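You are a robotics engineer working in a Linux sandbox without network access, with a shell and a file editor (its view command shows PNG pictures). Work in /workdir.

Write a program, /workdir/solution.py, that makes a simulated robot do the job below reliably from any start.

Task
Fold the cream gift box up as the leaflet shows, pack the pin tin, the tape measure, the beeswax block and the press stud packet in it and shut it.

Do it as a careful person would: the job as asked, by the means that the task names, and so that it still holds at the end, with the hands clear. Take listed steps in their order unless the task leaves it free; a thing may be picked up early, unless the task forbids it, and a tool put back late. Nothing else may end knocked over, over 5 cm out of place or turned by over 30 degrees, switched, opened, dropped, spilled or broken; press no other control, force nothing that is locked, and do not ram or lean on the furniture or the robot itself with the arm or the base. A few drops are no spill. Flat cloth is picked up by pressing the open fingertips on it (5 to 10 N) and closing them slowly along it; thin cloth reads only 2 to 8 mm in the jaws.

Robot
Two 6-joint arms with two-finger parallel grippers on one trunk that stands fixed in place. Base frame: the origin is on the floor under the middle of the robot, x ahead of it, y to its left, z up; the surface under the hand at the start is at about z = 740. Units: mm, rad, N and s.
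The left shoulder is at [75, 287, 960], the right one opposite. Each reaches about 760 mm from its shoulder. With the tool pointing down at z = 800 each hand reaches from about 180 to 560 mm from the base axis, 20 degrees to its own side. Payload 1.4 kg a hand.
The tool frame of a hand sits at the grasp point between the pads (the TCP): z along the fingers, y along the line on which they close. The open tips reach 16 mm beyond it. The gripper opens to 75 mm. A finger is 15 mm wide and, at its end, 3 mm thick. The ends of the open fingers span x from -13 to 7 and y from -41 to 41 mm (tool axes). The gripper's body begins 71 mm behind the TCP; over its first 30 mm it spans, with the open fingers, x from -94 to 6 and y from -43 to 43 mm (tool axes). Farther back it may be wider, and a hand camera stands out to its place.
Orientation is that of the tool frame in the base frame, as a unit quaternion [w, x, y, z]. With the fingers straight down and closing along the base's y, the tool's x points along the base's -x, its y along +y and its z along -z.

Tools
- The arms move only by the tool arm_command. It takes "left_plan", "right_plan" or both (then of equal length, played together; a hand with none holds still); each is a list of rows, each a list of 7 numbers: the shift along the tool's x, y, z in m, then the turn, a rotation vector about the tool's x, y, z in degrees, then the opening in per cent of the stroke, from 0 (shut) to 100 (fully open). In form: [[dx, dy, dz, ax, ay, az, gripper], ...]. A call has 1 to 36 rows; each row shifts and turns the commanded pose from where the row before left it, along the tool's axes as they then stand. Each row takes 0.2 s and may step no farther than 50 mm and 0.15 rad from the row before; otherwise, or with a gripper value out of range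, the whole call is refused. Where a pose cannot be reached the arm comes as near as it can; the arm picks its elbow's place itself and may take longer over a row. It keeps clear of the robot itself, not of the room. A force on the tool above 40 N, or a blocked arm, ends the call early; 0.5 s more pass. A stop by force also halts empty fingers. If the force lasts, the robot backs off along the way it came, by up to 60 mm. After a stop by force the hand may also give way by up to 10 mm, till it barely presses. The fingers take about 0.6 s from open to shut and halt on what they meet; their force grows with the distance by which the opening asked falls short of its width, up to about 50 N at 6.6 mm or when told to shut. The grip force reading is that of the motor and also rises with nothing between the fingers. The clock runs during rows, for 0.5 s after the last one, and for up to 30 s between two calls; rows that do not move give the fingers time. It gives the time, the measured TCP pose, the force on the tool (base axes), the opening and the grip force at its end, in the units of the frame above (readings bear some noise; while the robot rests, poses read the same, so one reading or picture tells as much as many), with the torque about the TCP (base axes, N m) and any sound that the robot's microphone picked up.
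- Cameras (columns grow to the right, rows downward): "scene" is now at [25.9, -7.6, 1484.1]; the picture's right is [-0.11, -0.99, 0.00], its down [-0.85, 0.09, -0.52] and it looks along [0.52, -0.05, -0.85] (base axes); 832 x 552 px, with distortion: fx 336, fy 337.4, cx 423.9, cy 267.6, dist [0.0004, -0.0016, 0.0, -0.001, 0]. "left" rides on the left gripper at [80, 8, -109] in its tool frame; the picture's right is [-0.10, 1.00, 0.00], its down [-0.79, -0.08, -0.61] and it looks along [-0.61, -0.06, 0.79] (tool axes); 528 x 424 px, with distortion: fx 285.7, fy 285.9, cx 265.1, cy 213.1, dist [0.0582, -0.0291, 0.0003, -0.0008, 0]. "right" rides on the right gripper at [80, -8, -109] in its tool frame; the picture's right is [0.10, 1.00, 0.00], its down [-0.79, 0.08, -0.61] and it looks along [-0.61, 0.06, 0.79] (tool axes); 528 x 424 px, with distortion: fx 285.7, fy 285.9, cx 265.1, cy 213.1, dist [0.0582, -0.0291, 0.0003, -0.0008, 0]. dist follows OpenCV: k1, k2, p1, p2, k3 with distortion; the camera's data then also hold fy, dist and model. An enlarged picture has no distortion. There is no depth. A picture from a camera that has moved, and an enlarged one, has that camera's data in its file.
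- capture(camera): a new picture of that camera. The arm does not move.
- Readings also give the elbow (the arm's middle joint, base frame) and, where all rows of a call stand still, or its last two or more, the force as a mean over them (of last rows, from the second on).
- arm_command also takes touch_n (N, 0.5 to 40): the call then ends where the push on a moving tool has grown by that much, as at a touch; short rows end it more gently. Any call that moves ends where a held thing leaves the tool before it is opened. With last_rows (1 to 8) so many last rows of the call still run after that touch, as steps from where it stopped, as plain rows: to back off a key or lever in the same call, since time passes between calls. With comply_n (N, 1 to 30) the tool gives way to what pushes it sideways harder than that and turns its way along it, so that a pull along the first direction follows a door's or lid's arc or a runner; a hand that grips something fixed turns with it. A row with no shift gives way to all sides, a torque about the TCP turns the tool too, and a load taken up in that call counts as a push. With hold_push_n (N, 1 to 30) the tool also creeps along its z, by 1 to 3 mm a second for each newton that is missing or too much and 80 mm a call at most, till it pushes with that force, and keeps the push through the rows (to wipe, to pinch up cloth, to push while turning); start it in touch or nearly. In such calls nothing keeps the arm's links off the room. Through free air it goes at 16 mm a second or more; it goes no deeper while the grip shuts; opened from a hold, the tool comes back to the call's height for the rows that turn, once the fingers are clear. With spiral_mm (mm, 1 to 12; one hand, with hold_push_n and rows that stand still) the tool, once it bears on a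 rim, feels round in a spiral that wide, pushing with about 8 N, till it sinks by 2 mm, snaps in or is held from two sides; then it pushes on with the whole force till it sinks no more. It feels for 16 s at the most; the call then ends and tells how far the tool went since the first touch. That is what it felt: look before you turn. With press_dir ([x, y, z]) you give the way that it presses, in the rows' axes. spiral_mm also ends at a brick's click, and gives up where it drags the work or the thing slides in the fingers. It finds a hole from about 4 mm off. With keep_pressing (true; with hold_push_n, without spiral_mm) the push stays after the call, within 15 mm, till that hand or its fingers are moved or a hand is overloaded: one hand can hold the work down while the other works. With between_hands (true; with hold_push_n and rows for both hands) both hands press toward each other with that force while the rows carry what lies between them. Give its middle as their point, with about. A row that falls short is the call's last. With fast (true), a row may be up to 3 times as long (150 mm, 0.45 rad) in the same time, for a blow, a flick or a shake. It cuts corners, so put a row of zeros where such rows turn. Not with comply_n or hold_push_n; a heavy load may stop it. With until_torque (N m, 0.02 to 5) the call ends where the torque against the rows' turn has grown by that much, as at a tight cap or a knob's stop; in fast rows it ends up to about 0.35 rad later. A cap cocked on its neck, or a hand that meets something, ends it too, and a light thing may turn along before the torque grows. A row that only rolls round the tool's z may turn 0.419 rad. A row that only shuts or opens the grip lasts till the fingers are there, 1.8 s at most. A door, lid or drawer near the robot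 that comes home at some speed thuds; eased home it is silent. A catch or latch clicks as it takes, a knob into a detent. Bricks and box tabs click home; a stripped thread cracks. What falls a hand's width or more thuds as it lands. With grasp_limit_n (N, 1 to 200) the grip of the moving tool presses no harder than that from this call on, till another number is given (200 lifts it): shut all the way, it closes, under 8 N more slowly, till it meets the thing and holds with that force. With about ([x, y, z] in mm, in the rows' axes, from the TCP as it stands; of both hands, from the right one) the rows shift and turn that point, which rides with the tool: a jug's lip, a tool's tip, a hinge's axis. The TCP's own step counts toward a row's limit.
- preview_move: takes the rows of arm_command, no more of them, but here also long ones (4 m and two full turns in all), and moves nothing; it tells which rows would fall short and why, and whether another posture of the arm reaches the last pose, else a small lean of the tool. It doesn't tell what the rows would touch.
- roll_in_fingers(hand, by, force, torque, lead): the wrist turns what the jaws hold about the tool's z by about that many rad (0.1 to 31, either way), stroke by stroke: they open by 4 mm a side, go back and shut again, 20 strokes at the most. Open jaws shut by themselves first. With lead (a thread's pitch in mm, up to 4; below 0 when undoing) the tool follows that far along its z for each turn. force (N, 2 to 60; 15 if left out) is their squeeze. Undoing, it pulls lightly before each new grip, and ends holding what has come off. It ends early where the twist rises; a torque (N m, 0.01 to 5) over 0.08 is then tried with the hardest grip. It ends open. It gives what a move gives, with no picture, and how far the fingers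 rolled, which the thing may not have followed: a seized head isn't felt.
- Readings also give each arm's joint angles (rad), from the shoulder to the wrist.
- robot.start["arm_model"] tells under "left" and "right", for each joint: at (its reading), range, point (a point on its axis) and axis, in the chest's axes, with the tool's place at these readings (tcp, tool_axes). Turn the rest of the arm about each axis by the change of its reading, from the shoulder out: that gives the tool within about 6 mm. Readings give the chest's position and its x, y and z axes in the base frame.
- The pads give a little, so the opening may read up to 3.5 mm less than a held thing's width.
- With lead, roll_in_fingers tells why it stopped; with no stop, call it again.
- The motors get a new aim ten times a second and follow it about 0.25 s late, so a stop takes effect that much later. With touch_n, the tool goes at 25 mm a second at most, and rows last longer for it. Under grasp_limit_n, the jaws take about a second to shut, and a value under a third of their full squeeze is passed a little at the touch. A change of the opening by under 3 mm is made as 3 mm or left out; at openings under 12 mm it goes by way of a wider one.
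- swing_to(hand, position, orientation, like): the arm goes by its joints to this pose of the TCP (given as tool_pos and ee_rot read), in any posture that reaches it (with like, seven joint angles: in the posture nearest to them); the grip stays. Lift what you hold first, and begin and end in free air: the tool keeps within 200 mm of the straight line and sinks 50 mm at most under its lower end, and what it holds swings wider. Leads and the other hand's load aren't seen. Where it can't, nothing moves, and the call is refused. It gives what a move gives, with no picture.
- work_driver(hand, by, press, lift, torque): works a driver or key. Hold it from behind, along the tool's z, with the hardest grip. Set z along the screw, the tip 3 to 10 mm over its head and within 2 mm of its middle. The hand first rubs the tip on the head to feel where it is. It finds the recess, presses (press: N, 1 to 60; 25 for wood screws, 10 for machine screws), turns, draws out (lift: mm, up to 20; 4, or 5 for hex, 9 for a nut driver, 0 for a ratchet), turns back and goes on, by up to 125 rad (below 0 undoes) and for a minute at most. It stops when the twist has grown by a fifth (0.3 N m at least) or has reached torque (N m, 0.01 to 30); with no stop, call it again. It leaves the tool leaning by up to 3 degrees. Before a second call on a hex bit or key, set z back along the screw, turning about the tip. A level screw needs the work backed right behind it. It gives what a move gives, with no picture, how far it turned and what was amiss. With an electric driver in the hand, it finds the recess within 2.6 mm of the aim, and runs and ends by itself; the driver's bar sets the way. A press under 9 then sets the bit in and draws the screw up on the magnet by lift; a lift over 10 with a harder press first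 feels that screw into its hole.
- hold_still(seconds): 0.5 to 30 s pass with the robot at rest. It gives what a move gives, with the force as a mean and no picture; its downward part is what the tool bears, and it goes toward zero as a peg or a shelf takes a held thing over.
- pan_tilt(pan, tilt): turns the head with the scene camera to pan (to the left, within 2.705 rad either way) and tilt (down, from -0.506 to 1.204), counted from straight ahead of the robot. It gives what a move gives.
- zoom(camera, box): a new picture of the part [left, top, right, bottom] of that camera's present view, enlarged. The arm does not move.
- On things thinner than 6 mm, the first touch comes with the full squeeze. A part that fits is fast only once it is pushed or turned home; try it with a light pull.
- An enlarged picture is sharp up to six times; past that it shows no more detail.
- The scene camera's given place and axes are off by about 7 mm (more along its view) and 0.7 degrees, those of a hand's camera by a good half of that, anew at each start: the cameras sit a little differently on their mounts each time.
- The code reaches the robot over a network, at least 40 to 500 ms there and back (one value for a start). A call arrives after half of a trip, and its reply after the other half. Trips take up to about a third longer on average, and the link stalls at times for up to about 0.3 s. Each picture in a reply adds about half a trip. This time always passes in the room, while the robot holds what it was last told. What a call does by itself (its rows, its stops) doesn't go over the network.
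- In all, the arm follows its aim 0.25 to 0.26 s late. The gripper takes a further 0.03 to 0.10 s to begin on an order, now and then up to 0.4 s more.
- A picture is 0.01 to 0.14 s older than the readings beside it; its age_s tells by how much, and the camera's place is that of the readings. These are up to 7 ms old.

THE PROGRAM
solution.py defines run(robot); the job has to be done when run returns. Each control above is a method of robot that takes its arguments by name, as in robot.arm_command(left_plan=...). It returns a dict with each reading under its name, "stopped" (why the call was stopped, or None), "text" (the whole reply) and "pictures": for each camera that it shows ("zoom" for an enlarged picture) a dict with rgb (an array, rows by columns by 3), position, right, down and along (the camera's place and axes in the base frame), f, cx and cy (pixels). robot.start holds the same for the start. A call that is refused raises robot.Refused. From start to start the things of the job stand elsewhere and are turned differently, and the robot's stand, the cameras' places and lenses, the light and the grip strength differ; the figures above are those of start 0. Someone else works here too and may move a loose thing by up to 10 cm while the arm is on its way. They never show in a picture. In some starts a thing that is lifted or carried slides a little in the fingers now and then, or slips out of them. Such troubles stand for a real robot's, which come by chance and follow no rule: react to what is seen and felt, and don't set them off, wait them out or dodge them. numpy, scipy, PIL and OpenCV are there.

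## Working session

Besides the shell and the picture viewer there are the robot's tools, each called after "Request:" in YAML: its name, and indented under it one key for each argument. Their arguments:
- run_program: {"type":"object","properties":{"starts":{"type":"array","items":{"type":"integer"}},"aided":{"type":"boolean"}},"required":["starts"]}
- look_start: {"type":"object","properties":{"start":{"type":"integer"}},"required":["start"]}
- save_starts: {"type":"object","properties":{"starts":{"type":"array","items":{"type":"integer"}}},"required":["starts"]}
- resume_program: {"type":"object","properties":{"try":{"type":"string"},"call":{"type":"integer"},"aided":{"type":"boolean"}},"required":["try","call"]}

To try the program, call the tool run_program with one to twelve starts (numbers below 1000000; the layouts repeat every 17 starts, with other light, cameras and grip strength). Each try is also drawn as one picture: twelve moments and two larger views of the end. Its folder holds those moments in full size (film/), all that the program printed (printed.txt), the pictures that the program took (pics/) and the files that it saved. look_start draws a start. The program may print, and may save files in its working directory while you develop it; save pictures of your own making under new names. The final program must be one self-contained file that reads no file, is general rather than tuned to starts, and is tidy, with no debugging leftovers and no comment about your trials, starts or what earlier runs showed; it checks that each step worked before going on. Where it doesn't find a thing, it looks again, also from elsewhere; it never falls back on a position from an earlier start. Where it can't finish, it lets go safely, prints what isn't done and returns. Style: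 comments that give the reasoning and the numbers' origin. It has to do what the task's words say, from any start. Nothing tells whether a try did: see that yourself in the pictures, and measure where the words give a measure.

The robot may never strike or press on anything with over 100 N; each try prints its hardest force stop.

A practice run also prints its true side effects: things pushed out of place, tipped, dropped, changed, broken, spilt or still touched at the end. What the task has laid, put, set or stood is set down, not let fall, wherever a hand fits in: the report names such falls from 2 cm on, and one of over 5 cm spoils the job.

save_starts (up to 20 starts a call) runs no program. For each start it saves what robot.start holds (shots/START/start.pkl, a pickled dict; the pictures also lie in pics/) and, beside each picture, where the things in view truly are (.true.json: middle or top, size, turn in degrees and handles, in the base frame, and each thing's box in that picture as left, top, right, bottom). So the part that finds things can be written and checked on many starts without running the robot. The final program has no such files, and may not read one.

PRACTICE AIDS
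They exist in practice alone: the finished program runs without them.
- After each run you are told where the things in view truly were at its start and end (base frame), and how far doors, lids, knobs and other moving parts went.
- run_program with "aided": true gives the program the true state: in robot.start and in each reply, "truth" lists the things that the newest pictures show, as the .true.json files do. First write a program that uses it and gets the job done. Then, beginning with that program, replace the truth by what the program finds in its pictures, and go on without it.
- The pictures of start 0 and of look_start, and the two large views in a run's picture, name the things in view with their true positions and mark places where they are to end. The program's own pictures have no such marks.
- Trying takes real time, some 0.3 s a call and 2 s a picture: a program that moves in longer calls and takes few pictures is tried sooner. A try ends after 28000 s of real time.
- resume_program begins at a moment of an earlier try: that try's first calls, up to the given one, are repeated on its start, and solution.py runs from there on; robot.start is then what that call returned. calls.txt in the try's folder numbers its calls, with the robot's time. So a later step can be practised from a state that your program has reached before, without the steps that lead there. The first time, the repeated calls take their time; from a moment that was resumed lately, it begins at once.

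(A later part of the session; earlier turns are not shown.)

```bash
cd /workdir; cat dev/p3_place.py; cat dev/p4_items.py
```

```text
# ---------------------------------------------------------------- moving and looking

NO_PUSH = np.zeros(3)
# Out of the head camera's view of the work.
PARK = {"left": Way(np.array([330.0, 380.0, 960.0]), DOWN, 75, NO_PUSH),
        "right": Way(np.array([300.0, -480.0, 960.0]), tool(-30), 75, NO_PUSH)}
HEAD = (-0.1, 1.1)      # pan and tilt that show the whole table


def place_of(x, y, degrees):
    return np.array([x, y, np.radians(degrees)], float)


def carried(way, before, after):
    """A way point taken along by a panel that moves from one frame to another."""
    step = after[0] @ before[0].T
    return way._replace(p=step @ (way.p - before[1]) + after[1], R=step @ way.R)


def backed(way, distance, up=0.0):
    """A way point drawn back along the fingers, bearing on nothing."""
    return way._replace(p=way.p - distance * way.R[:, 2] + up * Z, push=NO_PUSH)


class Workplace:
    """Moves given in the box's frame (u, v, height over the table), and the looks that keep that frame true."""

    def __init__(self, robot):
        self.robot, self.rig = robot, Rig(robot)
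        self.arms, self.est = self.rig.arms, Estimate(self.rig)
        self.tables, self.scene = {}, None

    @property
    def place(self):
        return self.est.x[PLACE].copy()

    @property
    def axes(self):
        return turn(Z * self.place[2])

    @property
    def origin(self):
        return np.r_[self.place[:2], TABLE_Z]

    def angle(self, crease):
        return np.degrees(self.est.x[FOLDS][CREASES.index(crease)])

    def expect(self, crease, degrees, spread=1.0):
        i = FOLDS.start + CREASES.index(crease)
        self.est.forget(slice(i, i + 1), np.radians(spread), np.radians(degrees))

    def frame(self, panel, angles=(), place=None):
        """A panel's frame as it is, or as it would be with some creases at other angles."""
        angles = dict(angles)
        return panel_frames(self.place if place is None else place,
                            np.radians([angles.get(name, self.angle(name)) for name in CREASES]))[panel]

    def at(self, p, R, grip=None, push=NO_PUSH, point=TIP):
        """The way point that puts a point of the tool at a place of the box's frame."""
        R = self.axes @ R
        return Way(self.origin + self.axes @ p - R @ (point - TIP), R, grip, self.axes @ push)

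    def where(self, side, point=TIP):
        """The place of a point of the tool in the box's frame."""
        p, R = self.arms[side].pose()
        return (p + R @ (point - TIP) - self.origin) @ self.axes

    @staticmethod
    def astride(frame, spot, pointing, flip, grip, above=0.0):
        """Jaws either side of a panel; the spot and the fingers' heading are given on the flat blank."""
        (R, t), z, y = frame, heading(pointing), flip * Z
        return Way(R @ np.r_[spot, above] + t, R @ np.c_[np.cross(y, z), y, z], grip, NO_PUSH)

    def go(self, side, *ways, **options):
        self.rig.move(**{side: list(ways)}, **options)

    def shut(self, side, force=200):
        """Shut the jaws; tells whether card is between them (it reads about 1.2 mm, nothing reads 0)."""
        self.go(side, Way(None, grip=0), rest=4 if force == 200 else 6, squeeze=force)
        return self.arms[side].width > 0.5

    def park(self, side):
        """Straight up over everything that stands on the table, then aside."""
        way = self.arms[side].way
        if np.linalg.norm(way.p - PARK[side].p) > 60:
            up = backed(way, 0, max(0.0, TABLE_Z + 110 - way.p[2]))
            self.go(side, *[up] * bool(self.arms[side].can(up)), PARK[side], speed=35)

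    def picture(self, camera):
        return View(self.robot.capture(camera=camera)["pictures"][camera], camera, self.tables)

    def turn_head(self, pan, tilt):
        self.robot.pan_tilt(pan=pan, tilt=tilt)
        self.scene = self.picture("scene")

    def zoom(self, points, margin):
        """An enlarged picture from the head round some points, with a margin in pixels of the whole view."""
        px = self.scene.pixels((points - self.scene.p) @ self.scene.R)
        middle, half = (px.max(0) + px.min(0)) / 2, np.ptp(px, axis=0) / 2 + margin
        size = np.array(self.scene.rgb.shape[1::-1]) - 1
        half = size * min(0.5, (half / size).max())
        middle = np.clip(middle, half, size - half)
        reply = self.robot.zoom(camera="scene", box=[int(c) for c in (*(middle - half), *(middle + half))])
        return View(reply["pictures"]["zoom"], "scene", self.tables)

    def look(self):
        """Find the box again: it creeps under the fingers, and someone may have moved it."""
        self.est.loosen(PLACE, [6, 6, 0.04])
        for margin in (28, 90):
            view = self.zoom(np.vstack(corners(panel_frames(self.place, self.est.x[FOLDS]))), margin)
            before = self.place
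            if self.est.see_box(view) >= 60 and (margin > 28 or np.linalg.norm((self.place - before)[:2]) < 35):
                return
        raise Trouble("the box is not where it was, and is not to be seen nearby")

    def find_blank(self):
        for side in SIDES:
            self.park(side)
        for pan in (0.0, -0.4, 0.4):
            self.turn_head(HEAD[0] + pan, HEAD[1])
            self.est.forget(PLACE, [300, 300, 3], [400, -150, 0])
            found = self.est.see_box(self.scene, anywhere=True) >= 100
            if found:
                break
        else:
            raise Trouble("the flat box is not to be seen")
        if pan:
            self.turn_head(*HEAD)
        self.look()

    def calibrate(self, side, views):
        """Fit the arm's joint errors (centimetres at the tips) to its camera's views of the flat blank."""
        arm, sign, good = self.arms[side], 1 if side == "left" else -1, 0
        self.est.loosen(OFFSET[side], 0.004)
        for x, y, height, twist, tilt in views:
            target = self.origin + [x, sign * (y + 30) - 30, height]
            azimuth, distance = arm.radial(target)
            # A blank out of reach is looked at from afar.
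            target -= heading(azimuth) * max(0.0, distance - 560)
            lean = np.clip((distance - 380) / 6, 0, 45) + tilt
            ways = (Way(target + up * Z, tool(azimuth + twist * k, min(lean + more, 55), azimuth), 75, NO_PUSH)
                    for k, more, up in ((1, 0, 0), (1, 10, 0), (0.5, 10, 0), (1, -10, 30), (0.5, 20, 0)))
            way = next(filter(arm.can, ways), None)
            if way is not None:
                self.go(side, way, speed=40, rest=2)
                self.rig.settle(side, within=3)
                view = self.picture(side)
                self.est.see_fingertips(view)
                good += self.est.see_outline(view, 48) >= 40
        self.park(side)
        if good < 2:
            raise Trouble(f"the {side} hand's camera does not make out the flat box")

    def lean_out(self, side, p):
        """Fingers down at a place, leant as far as the reach needs."""
        azimuth, distance = self.arms[side].radial(p)
        return tool(azimuth, np.clip((distance - 440) / 4.2, 15 if distance > 300 else 0, 46))

    def slide_blank(self, goal):
        """Drag the flat blank to its place of work under the fingertips: two hands turn it, one only shifts it."""
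        def way(side, place, height, force=0.0):
            p = np.r_[place[:2], TABLE_Z + height] + turn(Z * place[2]) @ np.r_[spots[side], 0]
            return Way(p, self.lean_out(side, p), 0, -force * Z)

        for _ in range(7):
            start, end = self.place, goal.copy()
            if np.linalg.norm((end - start)[:2]) < 10 and abs(end[2] - start[2]) < 0.06:
                return
            end[2] = start[2] + np.clip(end[2] - start[2], -0.9, 0.9)
            spots = {"left": (0, 105), "right": (0, -200)}
            if not all(self.arms[s].can(way(s, place, z)) for s in SIDES for place in (start, end) for z in (2, 70)):
                spots, end[2] = {"right": (0, -60)}, start[2]       # the blank's centre of area
            self.rig.move(**{s: [way(s, start, 70)] for s in spots})
            self.look()
            if np.linalg.norm((self.place - start)[:2]) > 15:
                continue
            self.rig.move(speed=15, settle=True, **{s: [way(s, start, 10)] for s in spots})
            # With 7 N the rubber tips hold the card far better than the table does.
            self.rig.move(speed=3, **{s: [way(s, start, 2, 7)] for s in spots})
            spots = {s: self.where(s)[:2] for s in spots}
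            path = np.linspace(start, end, 5)[1:]
            self.rig.move(speed=8, **{s: [way(s, place, 2, 7) for place in path] for s in spots})
            for _ in range(3):
                lags = {s: (way(s, end, 2).p - self.arms[s].pose()[0]) * [1, 1, 0] for s in spots}
                if max(map(np.linalg.norm, lags.values())) < 4:
                    break
                self.rig.move(speed=5, **{s: [Way(self.arms[s].way.p + lags[s])] for s in spots})
            tips = {s: self.arms[s].pose()[0] for s in spots}
            self.rig.move(speed=15, **{s: [Way(p + 3 * Z, push=NO_PUSH), Way(p + 70 * Z)] for s, p in tips.items()})
            self.rig.move(speed=40, **{s: [PARK[s]] for s in spots})
            self.est.forget(PLACE, [10, 10, 0.05], end)
            self.look()
        raise Trouble("the flat box does not follow the fingers")


# ---------------------------------------------------------------- the things to pack

Grasp = namedtuple("Grasp", "cost yaw lean width length")
GRIP_HEIGHT = 6.0       # of the tips over the table
GRIP_FORCE = 9          # many times the things' weight, yet gentle on wax and a light packet
# The fingers' slanted side rises at 42 degrees; leant by half of that they need the least room in the box.
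BOX_LEANS = (21, 28)
# Two rows of two, clear of the walls that the wings and the flap slide down.
BOX_SPOTS = {"press stud packet": (39, -31), "pin tin": (39, 33), "beeswax block": (-39, -33),
             "tape measure": (-39, 30)}


class Packer(Workplace):
    """Finds the things and carries them with the left hand, on whose side they lie."""

    def __init__(self, robot):
        super().__init__(robot)
        self.items, self.holding = {}, None

    def see_items(self):
        """Find all things from the head; the hand's camera looks for what is hidden from there."""
        self.park("left")
        view = self.zoom(np.array([[x, y, TABLE_Z] for x in (230, 690) for y in (-200, 440)]), 5)
        found = {name: self.est.find_item(view, item, (450, 120), (250, 330), 2) for name, item in ITEMS.items()}
        for x, y in ((440, 250), (440, -20), (600, 140)):
            if all(found.values()):
                break
            p = np.array([x, y, TABLE_Z + 230])
            self.go("left", Way(p, tool(self.arms["left"].radial(p)[0], 15 + (x - 440) / 6), 75, NO_PUSH), rest=2)
            hand_view = self.picture("left")
            found = {name: found[name] or self.est.find_item(hand_view, item, (450, 120), (280, 380), 2)
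                     for name, item in ITEMS.items()}
        self.items = {name: sighting for name, sighting in found.items() if sighting}
        if len(self.items) < len(ITEMS):
            raise Trouble("not to be seen: " + ", ".join(name for name in ITEMS if name not in self.items))
        return view

    def grasp(self, name, leans):
        """The best way to take a thing by its sides with the fingers clear of its neighbours, or None."""
        arm, item, (xy, yaw, _) = self.arms["left"], ITEMS[name], self.items[name]
        radial, choices = arm.radial(xy)[0], []
        sides = [(a, 0) for a in range(0, 360, 15)] if item.round else [(yaw + 90 * k, k % 2) for k in range(4)]
        for facing, crosswise in sides:
            off = (facing - radial + 180) % 360 - 180
            length, width = item.size[::-1] if crosswise else item.size
            fingers = np.array([xy + along * cs(facing) + across * (width / 2 + 13) * cs(facing + 90)
                                for along in (-16, 0, 16) for across in (-1, 1)])
            room = min(outside(ITEMS[other], seen.yaw, *(fingers - seen.xy).T).min()
                       for other, seen in self.items.items() if other != name)
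            for rank, lean in enumerate(leans):
                if abs(off) < 100 and room > 0 and all(
                        arm.can(Way(np.r_[xy, TABLE_Z + z], tool(facing, lean))) for z in (GRIP_HEIGHT, 85)):
                    cost = 3 * max(0, 12 - room) + abs(off) / 10 + 3 * rank + width / 5
                    choices.append(Grasp(cost, radial + off, lean, width, length))
                    break
        return min(choices, default=None)

    def pick(self, name, leans):
        """Take a thing and lift it over its neighbours; gives the grasp, or None if it has to be sought anew."""
        arm = self.arms["left"]
        for _ in range(3):
            grasp, before = self.grasp(name, leans), self.items[name]
            if grasp is None:
                return None
            R, opening = tool(grasp.yaw, grasp.lean), min(75, grasp.width + 20)
            self.go("left", Way(np.r_[before.xy, TABLE_Z + 85], R, 75, NO_PUSH), speed=35, settle=True)
            # Look from close by: it may have been moved while the arm was on its way.
            seen = self.est.find_item(self.picture("left"), ITEMS[name], before.xy, (120, 120), 1)
            if seen is None:
                return None
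            self.items[name] = seen
            turned = (seen.yaw - before.yaw + 90) % 180 - 90
            if np.linalg.norm(seen.xy - before.xy) < 12 and abs(turned) < 20:
                break
        else:
            return None
        R, p = tool(grasp.yaw + turned, grasp.lean), np.r_[seen.xy, TABLE_Z + GRIP_HEIGHT]
        self.go("left", Way(p + 26 * Z, R, opening), speed=15, settle=True)
        self.go("left", Way(p), speed=6, rest=2)
        if arm.pose()[0][2] < p[2] + 7:     # else a finger has come down on it
            self.shut("left", GRIP_FORCE)
            if abs(arm.width - grasp.width) < 9:
                self.holding = arm.width
                self.go("left", Way(p + 28 * Z), speed=8)
                if self.still_held():
                    return grasp
        self.go("left", Way(None, grip=opening), rest=3, squeeze=200)
        self.go("left", Way(p + 80 * Z), speed=15)
        return None

    def still_held(self):
        if self.holding and self.arms["left"].width < self.holding - 8:
            self.holding = None
        return bool(self.holding)

    def put(self, xy, R, floor, via=()):
        """Carry the held thing through the given points and set it down; the jaws open only a little."""
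        arm, p = self.arms["left"], np.r_[xy, TABLE_Z + GRIP_HEIGHT + floor]
        for point in via or [p + 28 * Z]:
            self.go("left", Way(point, R), speed=22)
            if not self.still_held():
                break
        else:
            self.rig.settle("left")
            self.go("left", Way(p + 14 * Z), speed=10, settle=True)
            # The soft arm is sent 3 mm too deep, so that the thing surely stands before it is let go.
            self.go("left", Way(p - 3 * Z), speed=4, rest=2)
            self.rig.let_go("left", min(75, arm.width + 10) if self.still_held() else arm.grip)
        self.holding = None
        self.go("left", Way(np.r_[arm.way.p[:2], TABLE_Z + 110]), speed=15, squeeze=200)

    def clear_table(self, goal):
        """Set aside the things that lie where the box is slid and folded, or where they are awkward to take."""
        xs, ys = np.arange(180.0, 720, 4), np.arange(-240.0, 480, 4)
        grid = np.stack(np.meshgrid(xs, ys, indexing="ij"), -1)
        arm, moved = self.arms["left"], set()
        for _ in range(10):
            view = self.see_items()
            # The blank's sweep with a margin; at the goal also the room for the hand that scoops up the panels.
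            needed = np.zeros(grid.shape[:2], bool)
            for place, ahead in [(place, 205) for place in np.linspace(self.place, goal, 8)] + [(goal, 238)]:
                u, v = np.moveaxis((grid - place[:2]) @ turn(Z * place[2])[:2, :2], -1, 0)
                needed |= ((np.abs(u) < 112) & (v < ahead) | (np.abs(u) < 168) & (v < ahead - 45)) & (v > -350)
            beside = 4 * cv2.distanceTransform(np.uint8(~needed), cv2.DIST_L2, 5)
            cell = {name: tuple(np.clip(np.int32((seen.xy - grid[0, 0]) / 4), 0, np.array(needed.shape) - 1))
                    for name, seen in self.items.items()}
            in_the_way = [name for name in ITEMS if beside[cell[name]] < max(ITEMS[name].size) / 2
                          or name not in moved and self.grasp(name, BOX_LEANS) is None]
            if not in_the_way:
                return
            leans = BOX_LEANS + (10, 0, 36, 45)
            name = min(in_the_way, key=lambda name: (self.grasp(name, leans) or (1e3,))[0])
            table = self.est.from_above(view, view.table, xs, ys, TABLE_Z) > 0.5
            for seen in self.items.values():
                table |= np.linalg.norm(grid - seen.xy, axis=-1) < 48
            table = cv2.morphologyEx(np.uint8(table), cv2.MORPH_CLOSE, np.ones((5, 5)))
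            on_table = 4 * cv2.distanceTransform(np.pad(table, 1), cv2.DIST_L2, 5)[1:-1, 1:-1]
            apart = np.min([np.linalg.norm(grid - seen.xy, axis=-1)
                            for other, seen in self.items.items() if other != name], 0)
            reach = np.linalg.norm(grid - arm.points[0][:2], axis=-1)
            cost = (np.linalg.norm(grid - self.items[name].xy, axis=-1) / 20 + np.maximum(0, np.abs(reach - 390) - 100)
                    + sum(np.maximum(0, wanted - room) + 20 * np.maximum(0, least - room) for room, wanted, least
                          in ((beside, 44, 38), (on_table, 60, 36), (apart, 95, 76))))
            xy = grid[np.unravel_index(cost.argmin(), cost.shape)]
            grasp = self.pick(name, leans)
            if grasp:
                ways = (Way(np.r_[xy, TABLE_Z + 20], tool(arm.radial(xy)[0] + off, grasp.lean))
                        for off in (0, -30, 30, -60, 60))
                way = next(filter(arm.can, ways), arm.way)
                self.put(way.p[:2], way.R, 0.0)
                moved.add(name)
        raise Trouble("the things could not be moved out of the box's way")

    def in_box(self, name):
        """Where a thing lies in the box's frame if it is within the walls, else None."""
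        spot = (self.items[name].xy - self.place[:2]) @ self.axes[:2, :2]
        return spot if np.all(np.abs(spot) < (96, 79)) else None

    def extent(self, name):
        """Half of a thing's size along u and v."""
        item, (c, s) = ITEMS[name], np.abs(cs(self.items[name].yaw - np.degrees(self.place[2])))
        return np.array(item.size) / 2 if item.round else np.array([[c, s], [s, c]]) @ item.size / 2

    def packed(self, name):
        spot = self.in_box(name)
        return spot is not None and np.all(np.abs(spot) + self.extent(name) < (88, 70))

    def pack(self):
        for _ in range(12):
            self.park("left")
            self.look()
            self.see_items()
            left = [name for name in ITEMS if not self.packed(name)]
            if not left:
                return
            choices = [(self.grasp(name, leans), leans, name) for name in left
                       for leans in (BOX_LEANS, (10, 36, 0, 45))]
            choices = [(leans != BOX_LEANS, grasp.cost > 35, name, leans) for grasp, leans, name in choices if grasp]
            if not choices:
                break
            name, leans = min(choices, key=lambda choice: choice[:2])[2:]
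            grasp = self.pick(name, leans)
            if grasp is None:
                continue
            # The jaws close along u. Take the thing's own spot, or the nearest one that the others leave free.
            half = np.array([grasp.width / 2 + 9, grasp.length / 2])
            spots = np.mgrid[-40:41, -63 + half[1]:63 - half[1]].reshape(2, -1).T
            cost = np.linalg.norm(spots - BOX_SPOTS[name], axis=1)
            for other in ITEMS:
                if other != name and self.in_box(other) is not None:
                    gap = (np.abs(spots - self.in_box(other)) - half - self.extent(other)).max(1)
                    cost += 20 * np.maximum(0, 5 - gap)
            u, v = spots[cost.argmin()]
            R = tool(-90, grasp.lean)
            path = [(u, 125, 34), (u, 125, 76), (u, v, 76)]
            if self.in_box(name) is not None:
                path = [(*self.in_box(name), 76), (u, v, 76)]
            self.put(self.at((u, v, 0), R).p[:2], self.axes @ R, CARD, [self.at(p, R).p for p in path])
        raise Trouble("not packed: " + ", ".join(left))
```

```bash
cd /workdir; for f in dbg x1 x2 x3 x4; do echo "#### $f"; cat dev/$f.py; done
```

```text
#### dbg

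import pickle
LOG=[]; STATES={}
np.set_printoptions(precision=1, suppress=True, linewidth=220)
TN={'back wall':'back','front wall':'front','right side':'near','left side':'far','wall top':'rim','inner wall':'inner','right back ear':'near back ear','right front ear':'near front ear','left back ear':'far back ear','left front ear':'far front ear','right lid wing':'near wing','left lid wing':'far wing','lid':'lid','lid flap':'flap'}
def truth_place(r):
    t=[t for t in r.get('truth',[]) if t['name']=='cream gift box']
    return np.array([*t[0]['centre'][:2],np.radians((t[0]['yaw'])%360-180)]) if t else None
def truth_angles(r): return {TN[t['name'][15:]]:t['now'] for t in r.get('truth',[]) if 'now' in t}
def state(r):
    t=[t for t in r.get('truth',[]) if t['name']=='cream gift box']
    return str([(*x['centre'],x['yaw']%360-180,x['tilt']) for x in t])+str({k:round(v,1) if abs(v)<10 else int(v) for k,v in truth_angles(r).items() if abs(v)>0.15})
class Lab:
    def __init__(s,robot,blob=None):
        if blob:
            import base64
            x,P,A,*sc=pickle.loads(base64.b64decode(blob)); s.robot=robot; s.rig=Rig.__new__(Rig); s.rig.robot=robot; s.rig.reply=robot.start; s.A=s.rig.arms={}
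            for h,d in A.items(): s.A[h]=Arm.__new__(Arm); s.A[h].__dict__.update(d); s.A[h].way=Way(*d['way'])
            s.est=Estimate(s.rig)
            if len(x)<len(s.est.x): x=np.insert(x,33,0); P=np.insert(np.insert(P,33,0,0),33,0,1); P[33,33]=1e-8
            s.est.x,s.est.P=x,P; s.scene=s.view('scene'); return
        s.robot=robot; s.rig=Rig(robot); s.est=Estimate(s.rig); s.scene=View(robot.start['pictures']['scene'],'scene'); s.A=s.rig.arms
        p=truth_place(robot.start)
        if p is not None: s.est.forget(PLACE,[3,3,.02],p)
    @property
    def R(s): return turn(Z*s.est.x[PLACE][2])
    @property
    def c(s): return np.r_[s.est.x[PLACE][:2],TABLE_Z]
    def at(s,p,R=None,g=None,push=None,pt=None):
        R=None if R is None else s.R@R
        p=s.c+s.R@np.array(p,float)
        if pt is not None: p=p-R@(np.array(pt,float)-TIP)
        return Way(p,R,g,None if push is None else s.R@np.array(push,float))
    def say(s,tag,*hs):
        o=f"{tag} "
        for h in hs:
            a=s.A[h]; p,R=a.pose(); o+=f"{h[0]}:{s.R.T@(p-s.c)} e{s.R.T@(p-a.way.p)} F{np.round(s.R.T@a.force).astype(int)} w{a.width:.0f} "
        print(o,state(s.rig.reply))
    def go(s,tag,settle=False,**kw):
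        s.rig.move(**kw); hs=[h for h in SIDES if h in kw]
        if settle: s.rig.settle(*hs)
        if tag: s.say(tag,*hs)
        s.mark()
        for h in SIDES:
            a=s.A[h]; r=s.rig.reply; LOG.append((h,a.command.copy(),a.q.copy(),a.drag.copy(),np.array(r[h+'_contact_force']),np.array(r[h+'_moment']),a.fk(a.q)[1:3]))
    def view(s,cam):
        return View(s.robot.capture(camera=cam)['pictures'][cam],cam)
    def zoom(s,p=(0,0,30),half=170):
        v=s.scene; l=(s.c+s.R@np.array(p,float)-v.p)@v.R; c=v.pixels(l); h=v.f[0]*half/l[2]
        r=s.robot.zoom(camera='scene',box=[int(max(0,c[0]-1.5*h)),int(max(0,c[1]-h)),int(min(831,c[0]+1.5*h)),int(min(551,c[1]+h))])
        s.last=r; return View(r['pictures']['zoom'],'scene')
    def calibrate(s):
        e=s.est; park={'left':Way(np.array([330,380,960.]),DOWN,75),'right':Way(np.array([300,-480,960.]),tool(-30),75)}
        s.rig.move(left=[park['left']],right=[park['right']],speed=40)
        print('scene',e.see_outline(s.zoom((0,-70,0),220),48))
        for h,sg in (('right',-1),('left',1)):
            for k,(dx,dy,z,dyaw,dl) in enumerate(((0,0,130,0,0),(30,40,110,-55,10),(-20,40,110,55,10),(0,60,90,0,25))):
                P=s.c+[dx,dy*sg+30*sg-30,z]; d=P[:2]-[60,sg*300]; az=np.degrees(np.arctan2(d[1],d[0])); r=np.linalg.norm(d)
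                s.rig.move(**{h:[Way(P,tool(az+dyaw,np.clip((r-380)/6,0,30)+dl,az))]},speed=40,rest=2); s.rig.settle(h,within=3)
                v=s.view(h); f=e.see_fingertips(v); n=e.see_outline(v,48)
                print(h,f,n,'%.2f'%np.median(np.abs(e.fitted[1])),e.x[OFFSET[h]]*1000,e.x[MOUNT[h]][:3],e.x[PLACE]*[1,1,57.3])
            s.rig.move(**{h:[park[h]]},speed=40)
    def save(s,name='state.pkl'):
        print('STATE',s.rig.reply.get('t'))
        pickle.dump((s.est.x,s.est.P,{h:{k:(tuple(v) if k=='way' else v) for k,v in a.__dict__.items()} for h,a in s.A.items()}),open(name,'wb'))
    def mark(s):
        STATES[round(s.rig.reply.get('t') or 0,1)]=pickle.dumps((s.est.x,s.est.P,{h:{k:(tuple(v) if k=='way' else v) for k,v in a.__dict__.items()} for h,a in s.A.items()}))
    def tipzoom(s,h,pt=(0,0,16),half=44):
        v=View(s.robot.start['pictures'][h],h) if h in s.robot.start.get('pictures',{}) else None
        sg=1 if h=='left' else -1
        d=np.array(pt,float)-[80,8*sg,-109]; Rc=np.array([[-.1*sg,1,0],[-.79,-.08*sg,-.61],[-.61,-.06*sg,.79]]); l=Rc@d
        c=np.array([265,213])+286*l[:2]/l[2]
        r=s.robot.zoom(camera=h,box=[int(c[0]-half),int(c[1]-half*.8),int(c[0]+half),int(c[1]+half*.8)]); s.rig.reply=r; return View(r['pictures']['zoom'],h)
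def run(robot):
    try: work(robot)
    finally: pickle.dump(STATES,open('states.pkl','wb'))
def radial(side,p,least=0,more=0):
    d=p[:2]-[60,300 if side=='left' else -300]; az=np.degrees(np.arctan2(d[1],d[0]))
    return tool(az,max(least,np.clip((np.linalg.norm(d)-440)/4.2,0,46))+more)
PARK={'left':Way(np.array([330,380,960.]),DOWN,75,np.zeros(3)),'right':Way(np.array([300,-480,960.]),tool(-30),75,np.zeros(3))}
def slide(L,goal,F=7):
    a=L.est.x[PLACE].copy(); b=np.array([goal[0],goal[1],np.radians(goal[2])]); spots={'left':(0,105),'right':(0,-200)}
    def way(h,pl,z,f=0):
        p=np.r_[pl[:2],740+z]+turn(Z*pl[2])@np.r_[spots[h],0]; return Way(p,radial(h,p,15),0,np.array([0,0,-f]))
    L.go('',True,**{h:[way(h,a,70),way(h,a,10)] for h in SIDES})
    L.go('press',**{h:[way(h,a,2,F)] for h in SIDES},speed=3)
    p0={h:L.A[h].pose()[0] for h in SIDES}; Rb=turn(Z*a[2]); spots={h:(Rb.T@(p0[h]-np.r_[a[:2],0]))[:2] for h in SIDES}
    L.go('',**{h:[way(h,a+(b-a)*k,2,F) for k in (.25,.5,.75,1)] for h in SIDES},speed=8)
    for _ in range(3):
        e={h:(way(h,b,2).p-L.A[h].pose()[0])*[1,1,0] for h in SIDES}; print('  lag',e['left'][:2],e['right'][:2],state(L.rig.reply))
        if max(np.linalg.norm(x) for x in e.values())<4: break
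        L.go('',**{h:[Way(L.A[h].way.p+e[h])] for h in SIDES},speed=5)
    p1={h:L.A[h].pose()[0] for h in SIDES}
    L.go('',**{h:[Way(p1[h]+3*Z,push=np.zeros(3)),Way(p1[h]+70*Z)] for h in SIDES},speed=15)
    L.go('',**{h:[PARK[h]] for h in SIDES})
    L.est.forget(PLACE,[10,10,.05],b); print(L.est.see_outline(L.zoom((0,-70,0),220),24),L.est.x[PLACE]*[1,1,57.3])
def compliance(arm):
    J=arm.fk(arm.q)[2][:3]; return J@(J/STIFFNESS).T/1000
def hold(L,h,p,F=20,R=None):
    R=(tool(-75,40) if h=='left' else tool(25,40)) if R is None else R
    L.go('',**{h:[L.at([*p,110],R,0,[0,0,0])]}); L.go('',True,**{h:[L.at([*p,12],R)]},speed=15)
    L.go('',**{h:[L.at([*p,3],R)]},speed=3)
    L.go('hold',**{h:[L.at([*p,3],R,push=[0,0,-F])]},speed=3)
def point(L,h,pt):
    p,R=L.A[h].pose(); return L.R.T@(p+R@(np.array(pt)-TIP)-L.c)

_note=Rig.note
def note(s,r):
    for k in r.get('text','').split('\n'):
        if k.strip() and not k.startswith(('t:','left_','right_','chest','head','truth','picture','left joints','right joints','stopped in')): print('   TEXT',r.get('t'),k[:160])
    return _note(s,r)
Rig.note=note
#### x1
SPRING=26.7
LOOKS=[]
def look(L,cam,tag,p=(0,0,30),half=170):
    r=L.robot.capture(camera=cam) if cam!='scene' else None
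    if r is None: v=L.zoom(p,half); r=L.last
    else: v=View(r['pictures'][cam],cam)
    L.rig.reply=r
    LOOKS.append(dict(tag=tag,view=v.__dict__,x=L.est.x.copy(),P=L.est.P.copy(),arms={h:(a.q.copy(),a.drag.copy(),a.width) for h,a in L.A.items()},place=truth_place(r),ang=truth_angles(r),model={h:{k:getattr(a,k) for k in ('q0','points','axes','R0','tip0')} for h,a in L.A.items()})); pickle.dump(LOOKS,open('looks.pkl','wb')); return v
def frame(L,panel,ang={}):
    a=L.est.x[FOLDS].copy()
    for k,v in ang.items(): a[CREASES.index(k)]=np.radians(v)
    return panel_frames(L.est.x[PLACE],a)[panel]
def setang(L,ang,spread=3):
    for k,v in ang.items():
        i=FOLDS.start+CREASES.index(k); L.est.forget(slice(i,i+1),[np.radians(spread)],np.radians(v))
def getang(L,k): return np.degrees(L.est.x[FOLDS][CREASES.index(k)])
def on(L,panel,ang,pt,phi,flip,g,off=0):
    R,t=frame(L,panel,ang); z=heading(phi); y=flip*Z
    return Way(R@np.r_[pt,off]+t,R@np.c_[np.cross(y,z),y,z],g,np.zeros(3))
def axis(L,crease):
    w=PANELS[crease][2]; return frame(L,crease)[0]@np.array([w[1],-w[0],0.])
def bend(L,h,panel,crease,rest,tag=''):
    """gripped: turn crease till it would rest at `rest`, come back to there"""
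    arm=L.A[h]; a0=getang(L,crease); p0,R0=arm.pose(); Rf,tf=frame(L,panel); ax=axis(L,crease); sg=np.sign(rest-a0)
    def way(a):
        R,t=frame(L,panel,{crease:a}); S=R@Rf.T; return Way(S@(p0-tf)+t,S@R0)
    now=lambda:a0+np.degrees(rotvec(arm.pose()[1]@R0.T)@ax)
    top=rest+sg*SPRING
    while not can(arm,way(top+sg*2)): top-=sg*2
    cmd=top
    L.go('',**{h:[way(a) for a in np.linspace(a0,top,2+int(abs(top-a0)/8))[1:]]},speed=8,spin=.1)
    o=f'{crease} {a0:.0f}->{top:.0f}: {now():.1f}/{truth_angles(L.rig.reply).get(crease,-9)}'
    for _ in range(2):
        if sg*(top-now())<1.5: break
        cmd+=np.clip(top-now(),-3,3); L.go('',**{h:[way(cmd)]},speed=8,spin=.1); o+=f' {now():.1f}/{truth_angles(L.rig.reply).get(crease,-9)}'
    rest=now()-sg*SPRING
    L.go('',**{h:[way(a) for a in np.linspace(cmd,rest,4)[1:]]},speed=8,spin=.1); setang(L,{crease:rest})
    print(o,f'back {now():.1f}/{truth_angles(L.rig.reply).get(crease,-9)} e',L.R.T@(arm.pose()[0]-arm.way.p),'w',arm.width)
def scoop(L,h,U,E,g=60,check=None,out=0):
    s=1 if h=='right' else -1; pt=(6*(out>0),-s*g/2,16); z0=0; arm=L.A[h]
    where=lambda:point(L,h,pt)
    a=lambda d,z,l=7:L.at([U,E+s*d,z+z0],tool(0,l,90*s)@rot(Y,-out),g,[0,0,0],pt=pt)
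    go=lambda *w,**k:L.go('',k.pop('settle',False),**{h:list(w)},**k)
    def note():
        p=where(); o.append('(%.1f %.1f|%.1f)'%(s*(p[1]-E),p[2]-z0,truth_angles(L.rig.reply).get(check,-9)))
    go(a(-14,80))
    c=L.R.T@compliance(arm)@L.R@Y*s; k=.5*c[2]/c[1]*s; O=4+2.7*abs(c[1])
    for n in range(5):
        o=[]
        for stroke in range(2):
            go(a(-9,10),a(-8,5),speed=8,settle=True)
            go(a(-6,-7),speed=2); note(); z0=min(z0+1,where()[2])
            go(a(0,-3),a(10,-2),a(O,(O-10)*k-1),speed=3); note()
            go(a(O,2.5+O*k),speed=1.2,rest=0); note()
            if stroke==0: go(a(0,3),a(-8,5),speed=3,rest=0); note(); o.append('\n')
        for over,z,l in ((O,4,15),(O,7,30),(O,9,45),(O+7,10,50),(32,12,50)):
            go(a(over,z+min(O,15)*k,l),speed=1.5,spin=.08,rest=0); note()
        print('z0 %.1f'%z0,*o)
        if truth_angles(L.rig.reply).get(check,0)>8: return
        go(a(-20,30),speed=10)
    raise Trouble('scoop')
def can(arm,way):
    q=arm.ik(way.p,way.R,arm.aim+arm.offset)
    return q is not None and q[2]>.6 and np.all(np.abs(q-arm.offset-arm.limits.mean(1))<np.ptp(arm.limits,axis=1)/2-.08)
def side_wall(L,h,wall,ear,strokes):
    s=1 if h=='right' else -1; pt=(-129*s,-105*s)
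    scoop(L,h,-130 if s>0 else 122,-136.3*s,check=ear,out=0 if s>0 else 10)
    look(L,h,'scooped')
    w=lambda ang,ga,g,off=0:on(L,ear,ang,pt,90*s-ga,s,g,off)
    L.go('ear',**{h:[w({ear:a},0,g,g/2-1) for a,g in zip(np.linspace(40,46+SPRING,9),np.linspace(55,16,9))]},speed=5)
    L.go('',**{h:[w({ear:45},0,16)]},speed=5); setang(L,{ear:45})
    for n in range(7):
        th=getang(L,wall)
        if th>87: break
        ga=next(g for g in np.arange(min(1.13*th+6,88),th-25,-3) if can(L.A[h],w({},g,16))); print('   ga',ga)
        L.go('',True,**{h:[w({},ga,16)]},speed=8)
        L.go('',**{h:[Way(None,grip=0)]},rest=3)
        bend(L,h,ear,wall,min(90,ga+(48 if s>0 else 52)-SPRING))
        L.go('',**{h:[Way(None,grip=16)]},rest=2)
        look(L,h,wall); t=truth_angles(L.rig.reply); print('   rest',t.get(wall),t.get(ear)); setang(L,{wall:t.get(wall,getang(L,wall))})
    p,R=L.A[h].pose(); L.go('out',**{h:[Way(p-45*R[:,2]),Way(p-45*R[:,2]+50*Z)]},speed=15)
def unhold(L,h):
    p,R=L.A[h].pose(); L.go('',**{h:[Way(p+2*Z,push=np.zeros(3)),Way(p+110*Z)]},speed=20)
#### x2
def TA(L,k): return truth_angles(L.rig.reply).get(k,-9)
def bear(L,h,ways,frames,most=12,gain=.8,watch=(),speed=8):
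    """follow ways in contact; the push (kept in the given frames) grows with the lag"""
    arm=L.A[h]; f=np.zeros(3); done=[]; o=''
    for w,R in zip(ways,frames):
        done.append(w._replace(push=R@f)); L.go('',**{h:[done[-1]]},speed=speed)
        lag=w.p-arm.pose()[0]; f=f+gain*R.T@np.linalg.solve(compliance(arm),lag); f*=min(1,most/max(np.linalg.norm(f),1e-6))
        o+='|'+' '.join('%.0f'%TA(L,k) for k in watch)+' e%.0f,%.0f,%.0f f%.1f,%.1f,%.1f'%(*(R.T@lag),*f)
    print(o); return done
def lift_wall(L,h,wall,ear):
    s=1 if h=='right' else -1; pt=(-129*s,-105*s)
    scoop(L,h,-130 if s>0 else 122,-136.3*s,check=ear,out=0 if s>0 else 10)
    w=lambda ang,ga,g,off=0:on(L,ear,ang,pt,90*s-ga,s,g,off)
    ga=next(g for g in np.arange(6,-25,-3) if can(L.A[h],w({ear:38},g,16))); print('   ga',ga)
    L.go('ear',**{h:[w({ear:38},ga,g,g/2-1) for g in (55,40,28,16)]},speed=5); setang(L,{ear:38})
    L.go('',**{h:[w({},ga,16)]},speed=5); L.go('',**{h:[Way(None,grip=0)]},rest=3)
    arm=L.A[h]; p0,R0=arm.pose(); Rf,tf=frame(L,ear)
    def way(a):
        R,t=frame(L,ear,{wall:a}); S=R@Rf.T; return Way(S@(p0-tf)+t,S@R0)
    top=56
    while not can(arm,way(top+2)): top-=2
    L.go('top',**{h:[way(a) for a in np.linspace(0,top,8)[1:]]},speed=8,spin=.1)
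    rest=.55*(top-10)
    L.go('',**{h:[way(a) for a in np.linspace(top,rest,4)[1:]]},speed=8,spin=.1); L.go('',**{h:[Way(None,grip=24)]},rest=2)
    p,R=arm.pose(); L.go('out',**{h:[Way(p-45*R[:,2]),Way(p-45*R[:,2]+50*Z)]},speed=15); setang(L,{wall:rest,ear:17})
def push_wall(L,h,wall,peak,v=0,wait=0):
    sg=-1 if wall=='near' else 1; g=44; R=tool(-90*sg,30,70) if sg<0 else tool(-90,38,-90); pt=(7,g/2,16); arm=L.A[h]
    P=lambda d,z,f=(0,0):L.at([sg*(96+d),v,z],R,g,[sg*f[0],0,f[1]],pt=pt)
    cs=lambda a:np.array([np.cos(np.radians(a)),np.sin(np.radians(a))])
    a=getang(L,wall); d0,z0=55*cs(a)+[14,-16]; z0=max(5,z0)
    L.go('',**{h:[P(d0,85)]}); L.go('',True,**{h:[P(d0,z0)]},speed=15)
    f=.5; bias=np.zeros(2); done=[]; ear=wall+(' back ear' if sg<0 else ' front ear'); goal=a
    for n in range(24):
        last=goal; goal=min(a+13,peak)
        want=np.array([55*cs(goal)[0]+1,max(5,min(43,55*cs(a)[1]-10))]) if goal<90 else 42*cs(goal)+[1,1.6]
        m=cs(max(goal,80)+90); f+=.03*(goal-last)
        done.append((goal,P(*(want+bias),f*m))); L.go('',**{h:[done[-1][1]]},speed=8)
        p=point(L,h,pt); now=np.array([sg*p[0]-96,p[2]]); lag=want-now
        a=max(a,np.degrees(np.arccos(min(1,(now[0]-1)/55)) if now[0]>1 else np.arctan2(now[1]-1.6,now[0]-1)))
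        m3=L.R@[sg*m[0],0,m[1]]; f=np.clip(f+.6*(lag@m)/(m3@compliance(arm)@m3),0,9)
        bias=np.clip(bias+.5*(lag-m*(lag@m)),-8,8)
        print('%.0f/%.0f f%.1f'%(a,TA(L,wall),f),end='|')
        if a>peak-2: break
    if wait: L.rig.note(L.robot.hold_still(seconds=wait))
    L.say('\npeak',h)
    back=[w._replace(p=w.p+3*Z) for a,w in done if a>.5*peak][::-1]
    L.go('',**{h:back+[P(55*cs(.5*peak)[0]+20,48),P(30,85)]},speed=10); setang(L,{wall:.55*(peak-7.5)}); L.say('rest',h)
#### x3
def sounds(L): return [k for k in L.rig.reply.get('text','').split('\n') if 'sound' in k.lower() or 'click' in k.lower()]
def fold_ear(L,h,ear,peak,lean=30,wait=0):
    wall=ear.split()[0]; su=1 if wall=='far' else -1; sv=1 if 'front' in ear else -1; arm=L.A[h]; o=ear+': '
    cs=lambda a:np.array([np.sin(np.radians(a)),np.cos(np.radians(a))])
    def P(d,z,g,finger,R,f=(0,0)): return L.at([su*(96+z*np.cos(np.radians(getang(L,wall)))-d[0]),sv*(77.3+d[1]),z],R,g,[-su*f[0],sv*f[1],0],pt=(-6,finger*su*sv*g/2,16))
    def go(*w,**k):
        nonlocal o
        L.go('',k.pop('settle',False),**{h:list(w)},**k); o+='%.0f/%.0f e%.0f,%.0f,%.0f | '%(TA(L,ear),TA(L,wall),*(L.R.T@(arm.pose()[0]-arm.way.p)))
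    force=lambda a,r:1.1/r*(.45*a+8)*cs(a+90)
    if getang(L,ear)<40:
        R=rot(Y,7.5*su-1.5)@tool(-90*sv,38); first=lambda a:P(42*cs(a),15,70,1,R,force(a,44))
        du0=min(-14,59*cs(getang(L,ear))[0]-12)
        L.go('',**{h:[P((du0,30),75,70,1,R)]}); go(P((du0,30),15,70,1,R),speed=15,settle=True)
        for A in ((-15,0,15,30),(45,60),(75,90)): go(*[first(a) for a in A],speed=6)
        L.go('',**{h:[first(a)._replace(push=np.zeros(3)) for a in (70,50,35)]+[P((24,40),75,70,1,R)]},speed=12); o+='rest %.0f\n  '%TA(L,ear)
    R=tool(-90*sv,lean); r=38; setang(L,{wall:90})
    L.go('',**{h:[P((28,50),75,62,-1,R)]}); go(P((28,50),30,62,-1,R),speed=15,settle=True)
    arc=lambda a:P(r*cs(a),30,62 if a<105 else r*cs(a)[0]-1,-1,R,force(a,r)*[a<90,1])
    for A in ((60,75,90,104),(110,),(122,135)): go(*[arc(a) for a in A],speed=6,rest=2)
    g=3.2+r*np.tan(np.radians(180-peak))
    go(*[P((gg,-r),30,gg,-1,R,(0,-.6)) for gg in np.linspace(arm.way.grip,g,4)[1:]],speed=5,rest=3)
    d=77.3-sv*point(L,h,(-6,0,16))[1]; o+='w%.1f d%.1f -> %.0f'%(arm.width,d,180-np.degrees(np.arctan2(arm.width-3.2,d)))
    if wait: L.rig.note(L.robot.hold_still(seconds=wait))
    go(*[arc(a)._replace(push=np.zeros(3)) for a in (135,122,110)],speed=8)
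    L.go('',**{h:[arc(a)._replace(push=np.zeros(3)) for a in (95,70)]+[P((36,16),85,62,-1,R)]},speed=10); setang(L,{ear:.55*(peak-7.5)})
    print(o,'rest %.1f/%.1f'%(TA(L,ear),TA(L,wall)))
def front_wall(L):
    h='left'; arm=L.A[h]; W=('front','rim','inner','near front ear','far front ear','near','far')
    def go(tag,*w,**k):
        L.go('',k.pop('settle',False),left=list(w),**k); print(tag,' '.join('%.0f'%TA(L,k) for k in W),'e',L.R.T@(arm.pose()[0]-arm.way.p),'w%.1f'%arm.width,*sounds(L))
    scoop(L,h,0,192.5,check='front')
    def P(v,z,lean,g,finger,f=(0,0)): return L.at([0,v,z],tool(0,lean,-90),g,[0,f[0],f[1]],pt=(0,finger*g/2,16))
    def face(a,top,s):
        R,t=frame(L,'inner',{'front':a,'rim':top/2,'inner':top/2}); p=L.R.T@(R@[0,139.4+s,-.8]+t-L.c); n=L.R.T@R[:,2]; return p[1],p[2],n[1:]
    for A in ((15,25,35,45),(55,65),(72,80)):
        ws=[]
        for a in A:
            v,z,n=face(a,.2*a,25); ws.append(P(v,z,50,60,1,n*(.45*a+4)*.05))
        go('up',*ws,speed=8)
    go('back',*[P(*face(a,15,25)[:2],50,60,1) for a in (75,55,35)],P(200,50,50,60,1),speed=15)
    go('ready',P(195,74,40,52,-1),settle=True,speed=15)
    ws=[]
    for a,top in ((45,8),(57,12),(69,16),(80,20),(88,24)):
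        v,z,n=face(a,top,38); ws.append(P(v+3,z,40,52,-1,n*(.45*a+4)*.042))
    go('lean',*ws,speed=6,rest=2)
    N=2.; a=24; C=np.array([77.2,55.8]); goal=a
    for _ in range(26):
        last=goal; goal=min(a+14,166); N+=.02*(goal-last); v,z,n=face(90,goal,np.interp(goal,[120,160],[38,30])); lean=np.interp(goal,[20,90,135],[40,20,0])
        g=np.clip((81-v)/np.cos(np.radians(lean)),6,60) if goal>=85 else 60
        f=N*n; f[0]=min(f[0],-2)
        go('roll %.0f N%.1f'%(goal,N),P(v+3*(goal<80),z,lean,g,-1,f),speed=6,rest=1)
        p=point(L,h,(0,-arm.width/2,16))[1:]; a=max(a,np.degrees(np.arctan2(C[0]-p[0],p[1]-C[1]))%360+4)
        m=L.R@np.r_[0,n]; N=np.clip(N+.6*((np.array([v,z])-p)@n)/(m@compliance(arm)@m),0,14)
        if a>160 or TA(L,'front')>108: break
    if TA(L,'front')<108:
        go('pinch',P(74,25,0,6,-1,(-1,-1)),speed=5,rest=3)
        go('pinch',P(76,25,0,0,-1,(-1,-1)),speed=5,rest=3)
        go('open',P(62,25,0,30,-1),speed=8,rest=3)
    go('out',P(82,130,0,30,-1),speed=15)
def relook(L):
    p=truth_place(L.rig.reply); L.est.x[PLACE]=p+[7.6,-.5,0]
#### x4
def front_wall(L):
    h='left'; arm=L.A[h]; W=('front','rim','inner','near front ear','far front ear','near','far')
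    def go(tag,*w,**k):
        L.go('',k.pop('settle',False),left=list(w),**k); print('%.1f'%L.rig.reply.get('t',0),tag,' '.join('%.0f'%TA(L,k) for k in W),'e',L.R.T@(arm.pose()[0]-arm.way.p),'w%.1f'%arm.width,*sounds(L))
    scoop(L,h,0,192.5,check='front')
    def P(v,z,lean,g,finger,f=(0,0)): return L.at([0,v,z],tool(0,lean,-90),g,[0,f[0],f[1]],pt=(0,finger*g/2,16))
    def face(a,top,s):
        R,t=frame(L,'inner',{'front':a,'rim':top/2,'inner':top/2}); p=L.R.T@(R@[0,139.4+s,-.8]+t-L.c); n=L.R.T@R[:,2]; return p[1],p[2],n[1:]
    ws=[]
    for a in (15,25,35,45,55,65,72,80):
        v,z,n=face(a,.1*a,25); ws.append(P(v,z,50,60,1,n*(.45*a+4)*.05))
    go('up',*ws,speed=8)
    go('back',*[P(*face(a,5,25)[:2],50,60,1) for a in (75,55,35)],P(200,40,50,60,1),P(200,40,45,8,1),speed=15); L.save('s3.pkl')
    roll(L)
def roll(L):
    h='left'; arm=L.A[h]; W=('front','rim','inner','near front ear','far front ear','near','far')
    def go(tag,*w,**k):
        L.go('',k.pop('settle',False),left=list(w),**k); print('%.1f'%L.rig.reply.get('t',0),tag,' '.join('%.0f'%TA(L,k) for k in W),'e',L.R.T@(arm.pose()[0]-arm.way.p),'w%.1f'%arm.width,*sounds(L))
    def P(v,z,lean,g,finger,f=(0,0)): return L.at([0,v,z],tool(0,lean,-90),g,[0,f[0],f[1]],pt=(0,finger*g/2,16))
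    def face(a,top,s):
        R,t=frame(L,'inner',{'front':a,'rim':top/2,'inner':top/2}); p=L.R.T@(R@[0,139.4+s,-.8]+t-L.c); n=L.R.T@R[:,2]; return p[1],p[2],n[1:]
    go('ready',P(185,42,45,8,-1),settle=True,speed=15)
    ws=[]
    for a,top in ((35,0),(45,2),(57,4),(69,6),(80,8),(88,10)):
        v,z,n=face(a,top,30); ws.append(P(v+3,z,45,8,-1,n*(.45*a+4)*.042))
    go('lean',*ws,speed=6,rest=2)
    N=2.; a=10; C=np.array([77.8,57.5]); goal=a
    for _ in range(26):
        last=goal; goal=min(a+14,135); N+=.02*(goal-last); v,z,n=face(90,goal,34); lean=np.interp(goal,[10,90,135],[45,15,0])
        g=np.clip((81-v)/np.cos(np.radians(lean)),6,60) if goal>=85 else np.interp(goal,[10,50],[8,50])
        f=N*n; f[0]=min(f[0],-1.5)
        go('roll %.0f N%.1f'%(goal,N),P(v+3*(goal<80),z,lean,g,-1,f),speed=6,rest=1)
        p=point(L,h,(0,-arm.width/2,16))[1:]; a=max(a,np.degrees(np.arctan2(C[0]-p[0],p[1]-C[1]))+2)
        m=L.R@np.r_[0,n]; N=np.clip(N+.6*((np.array([v,z])-p)@n)/(m@compliance(arm)@m),0,14)
        if a>122 or TA(L,'front')>108: break
    for g,z in ((22,28),(18,20),(16,13),(13,9),(10,8),(7,8),(4,8),(0,8)):
        go('pinch %d'%g,P(80,z,0,g,1,(-1.5,-N*max(0,g-10)/20)),speed=5,rest=2); print('     gf',L.rig.reply.get('left_grasp_force'))
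    look(L,'left','pinch')
    go('open',P(90,10,0,30,1),speed=8,rest=3)
    look(L,'left','open')
    go('out',P(90,130,0,30,1),speed=15)
```

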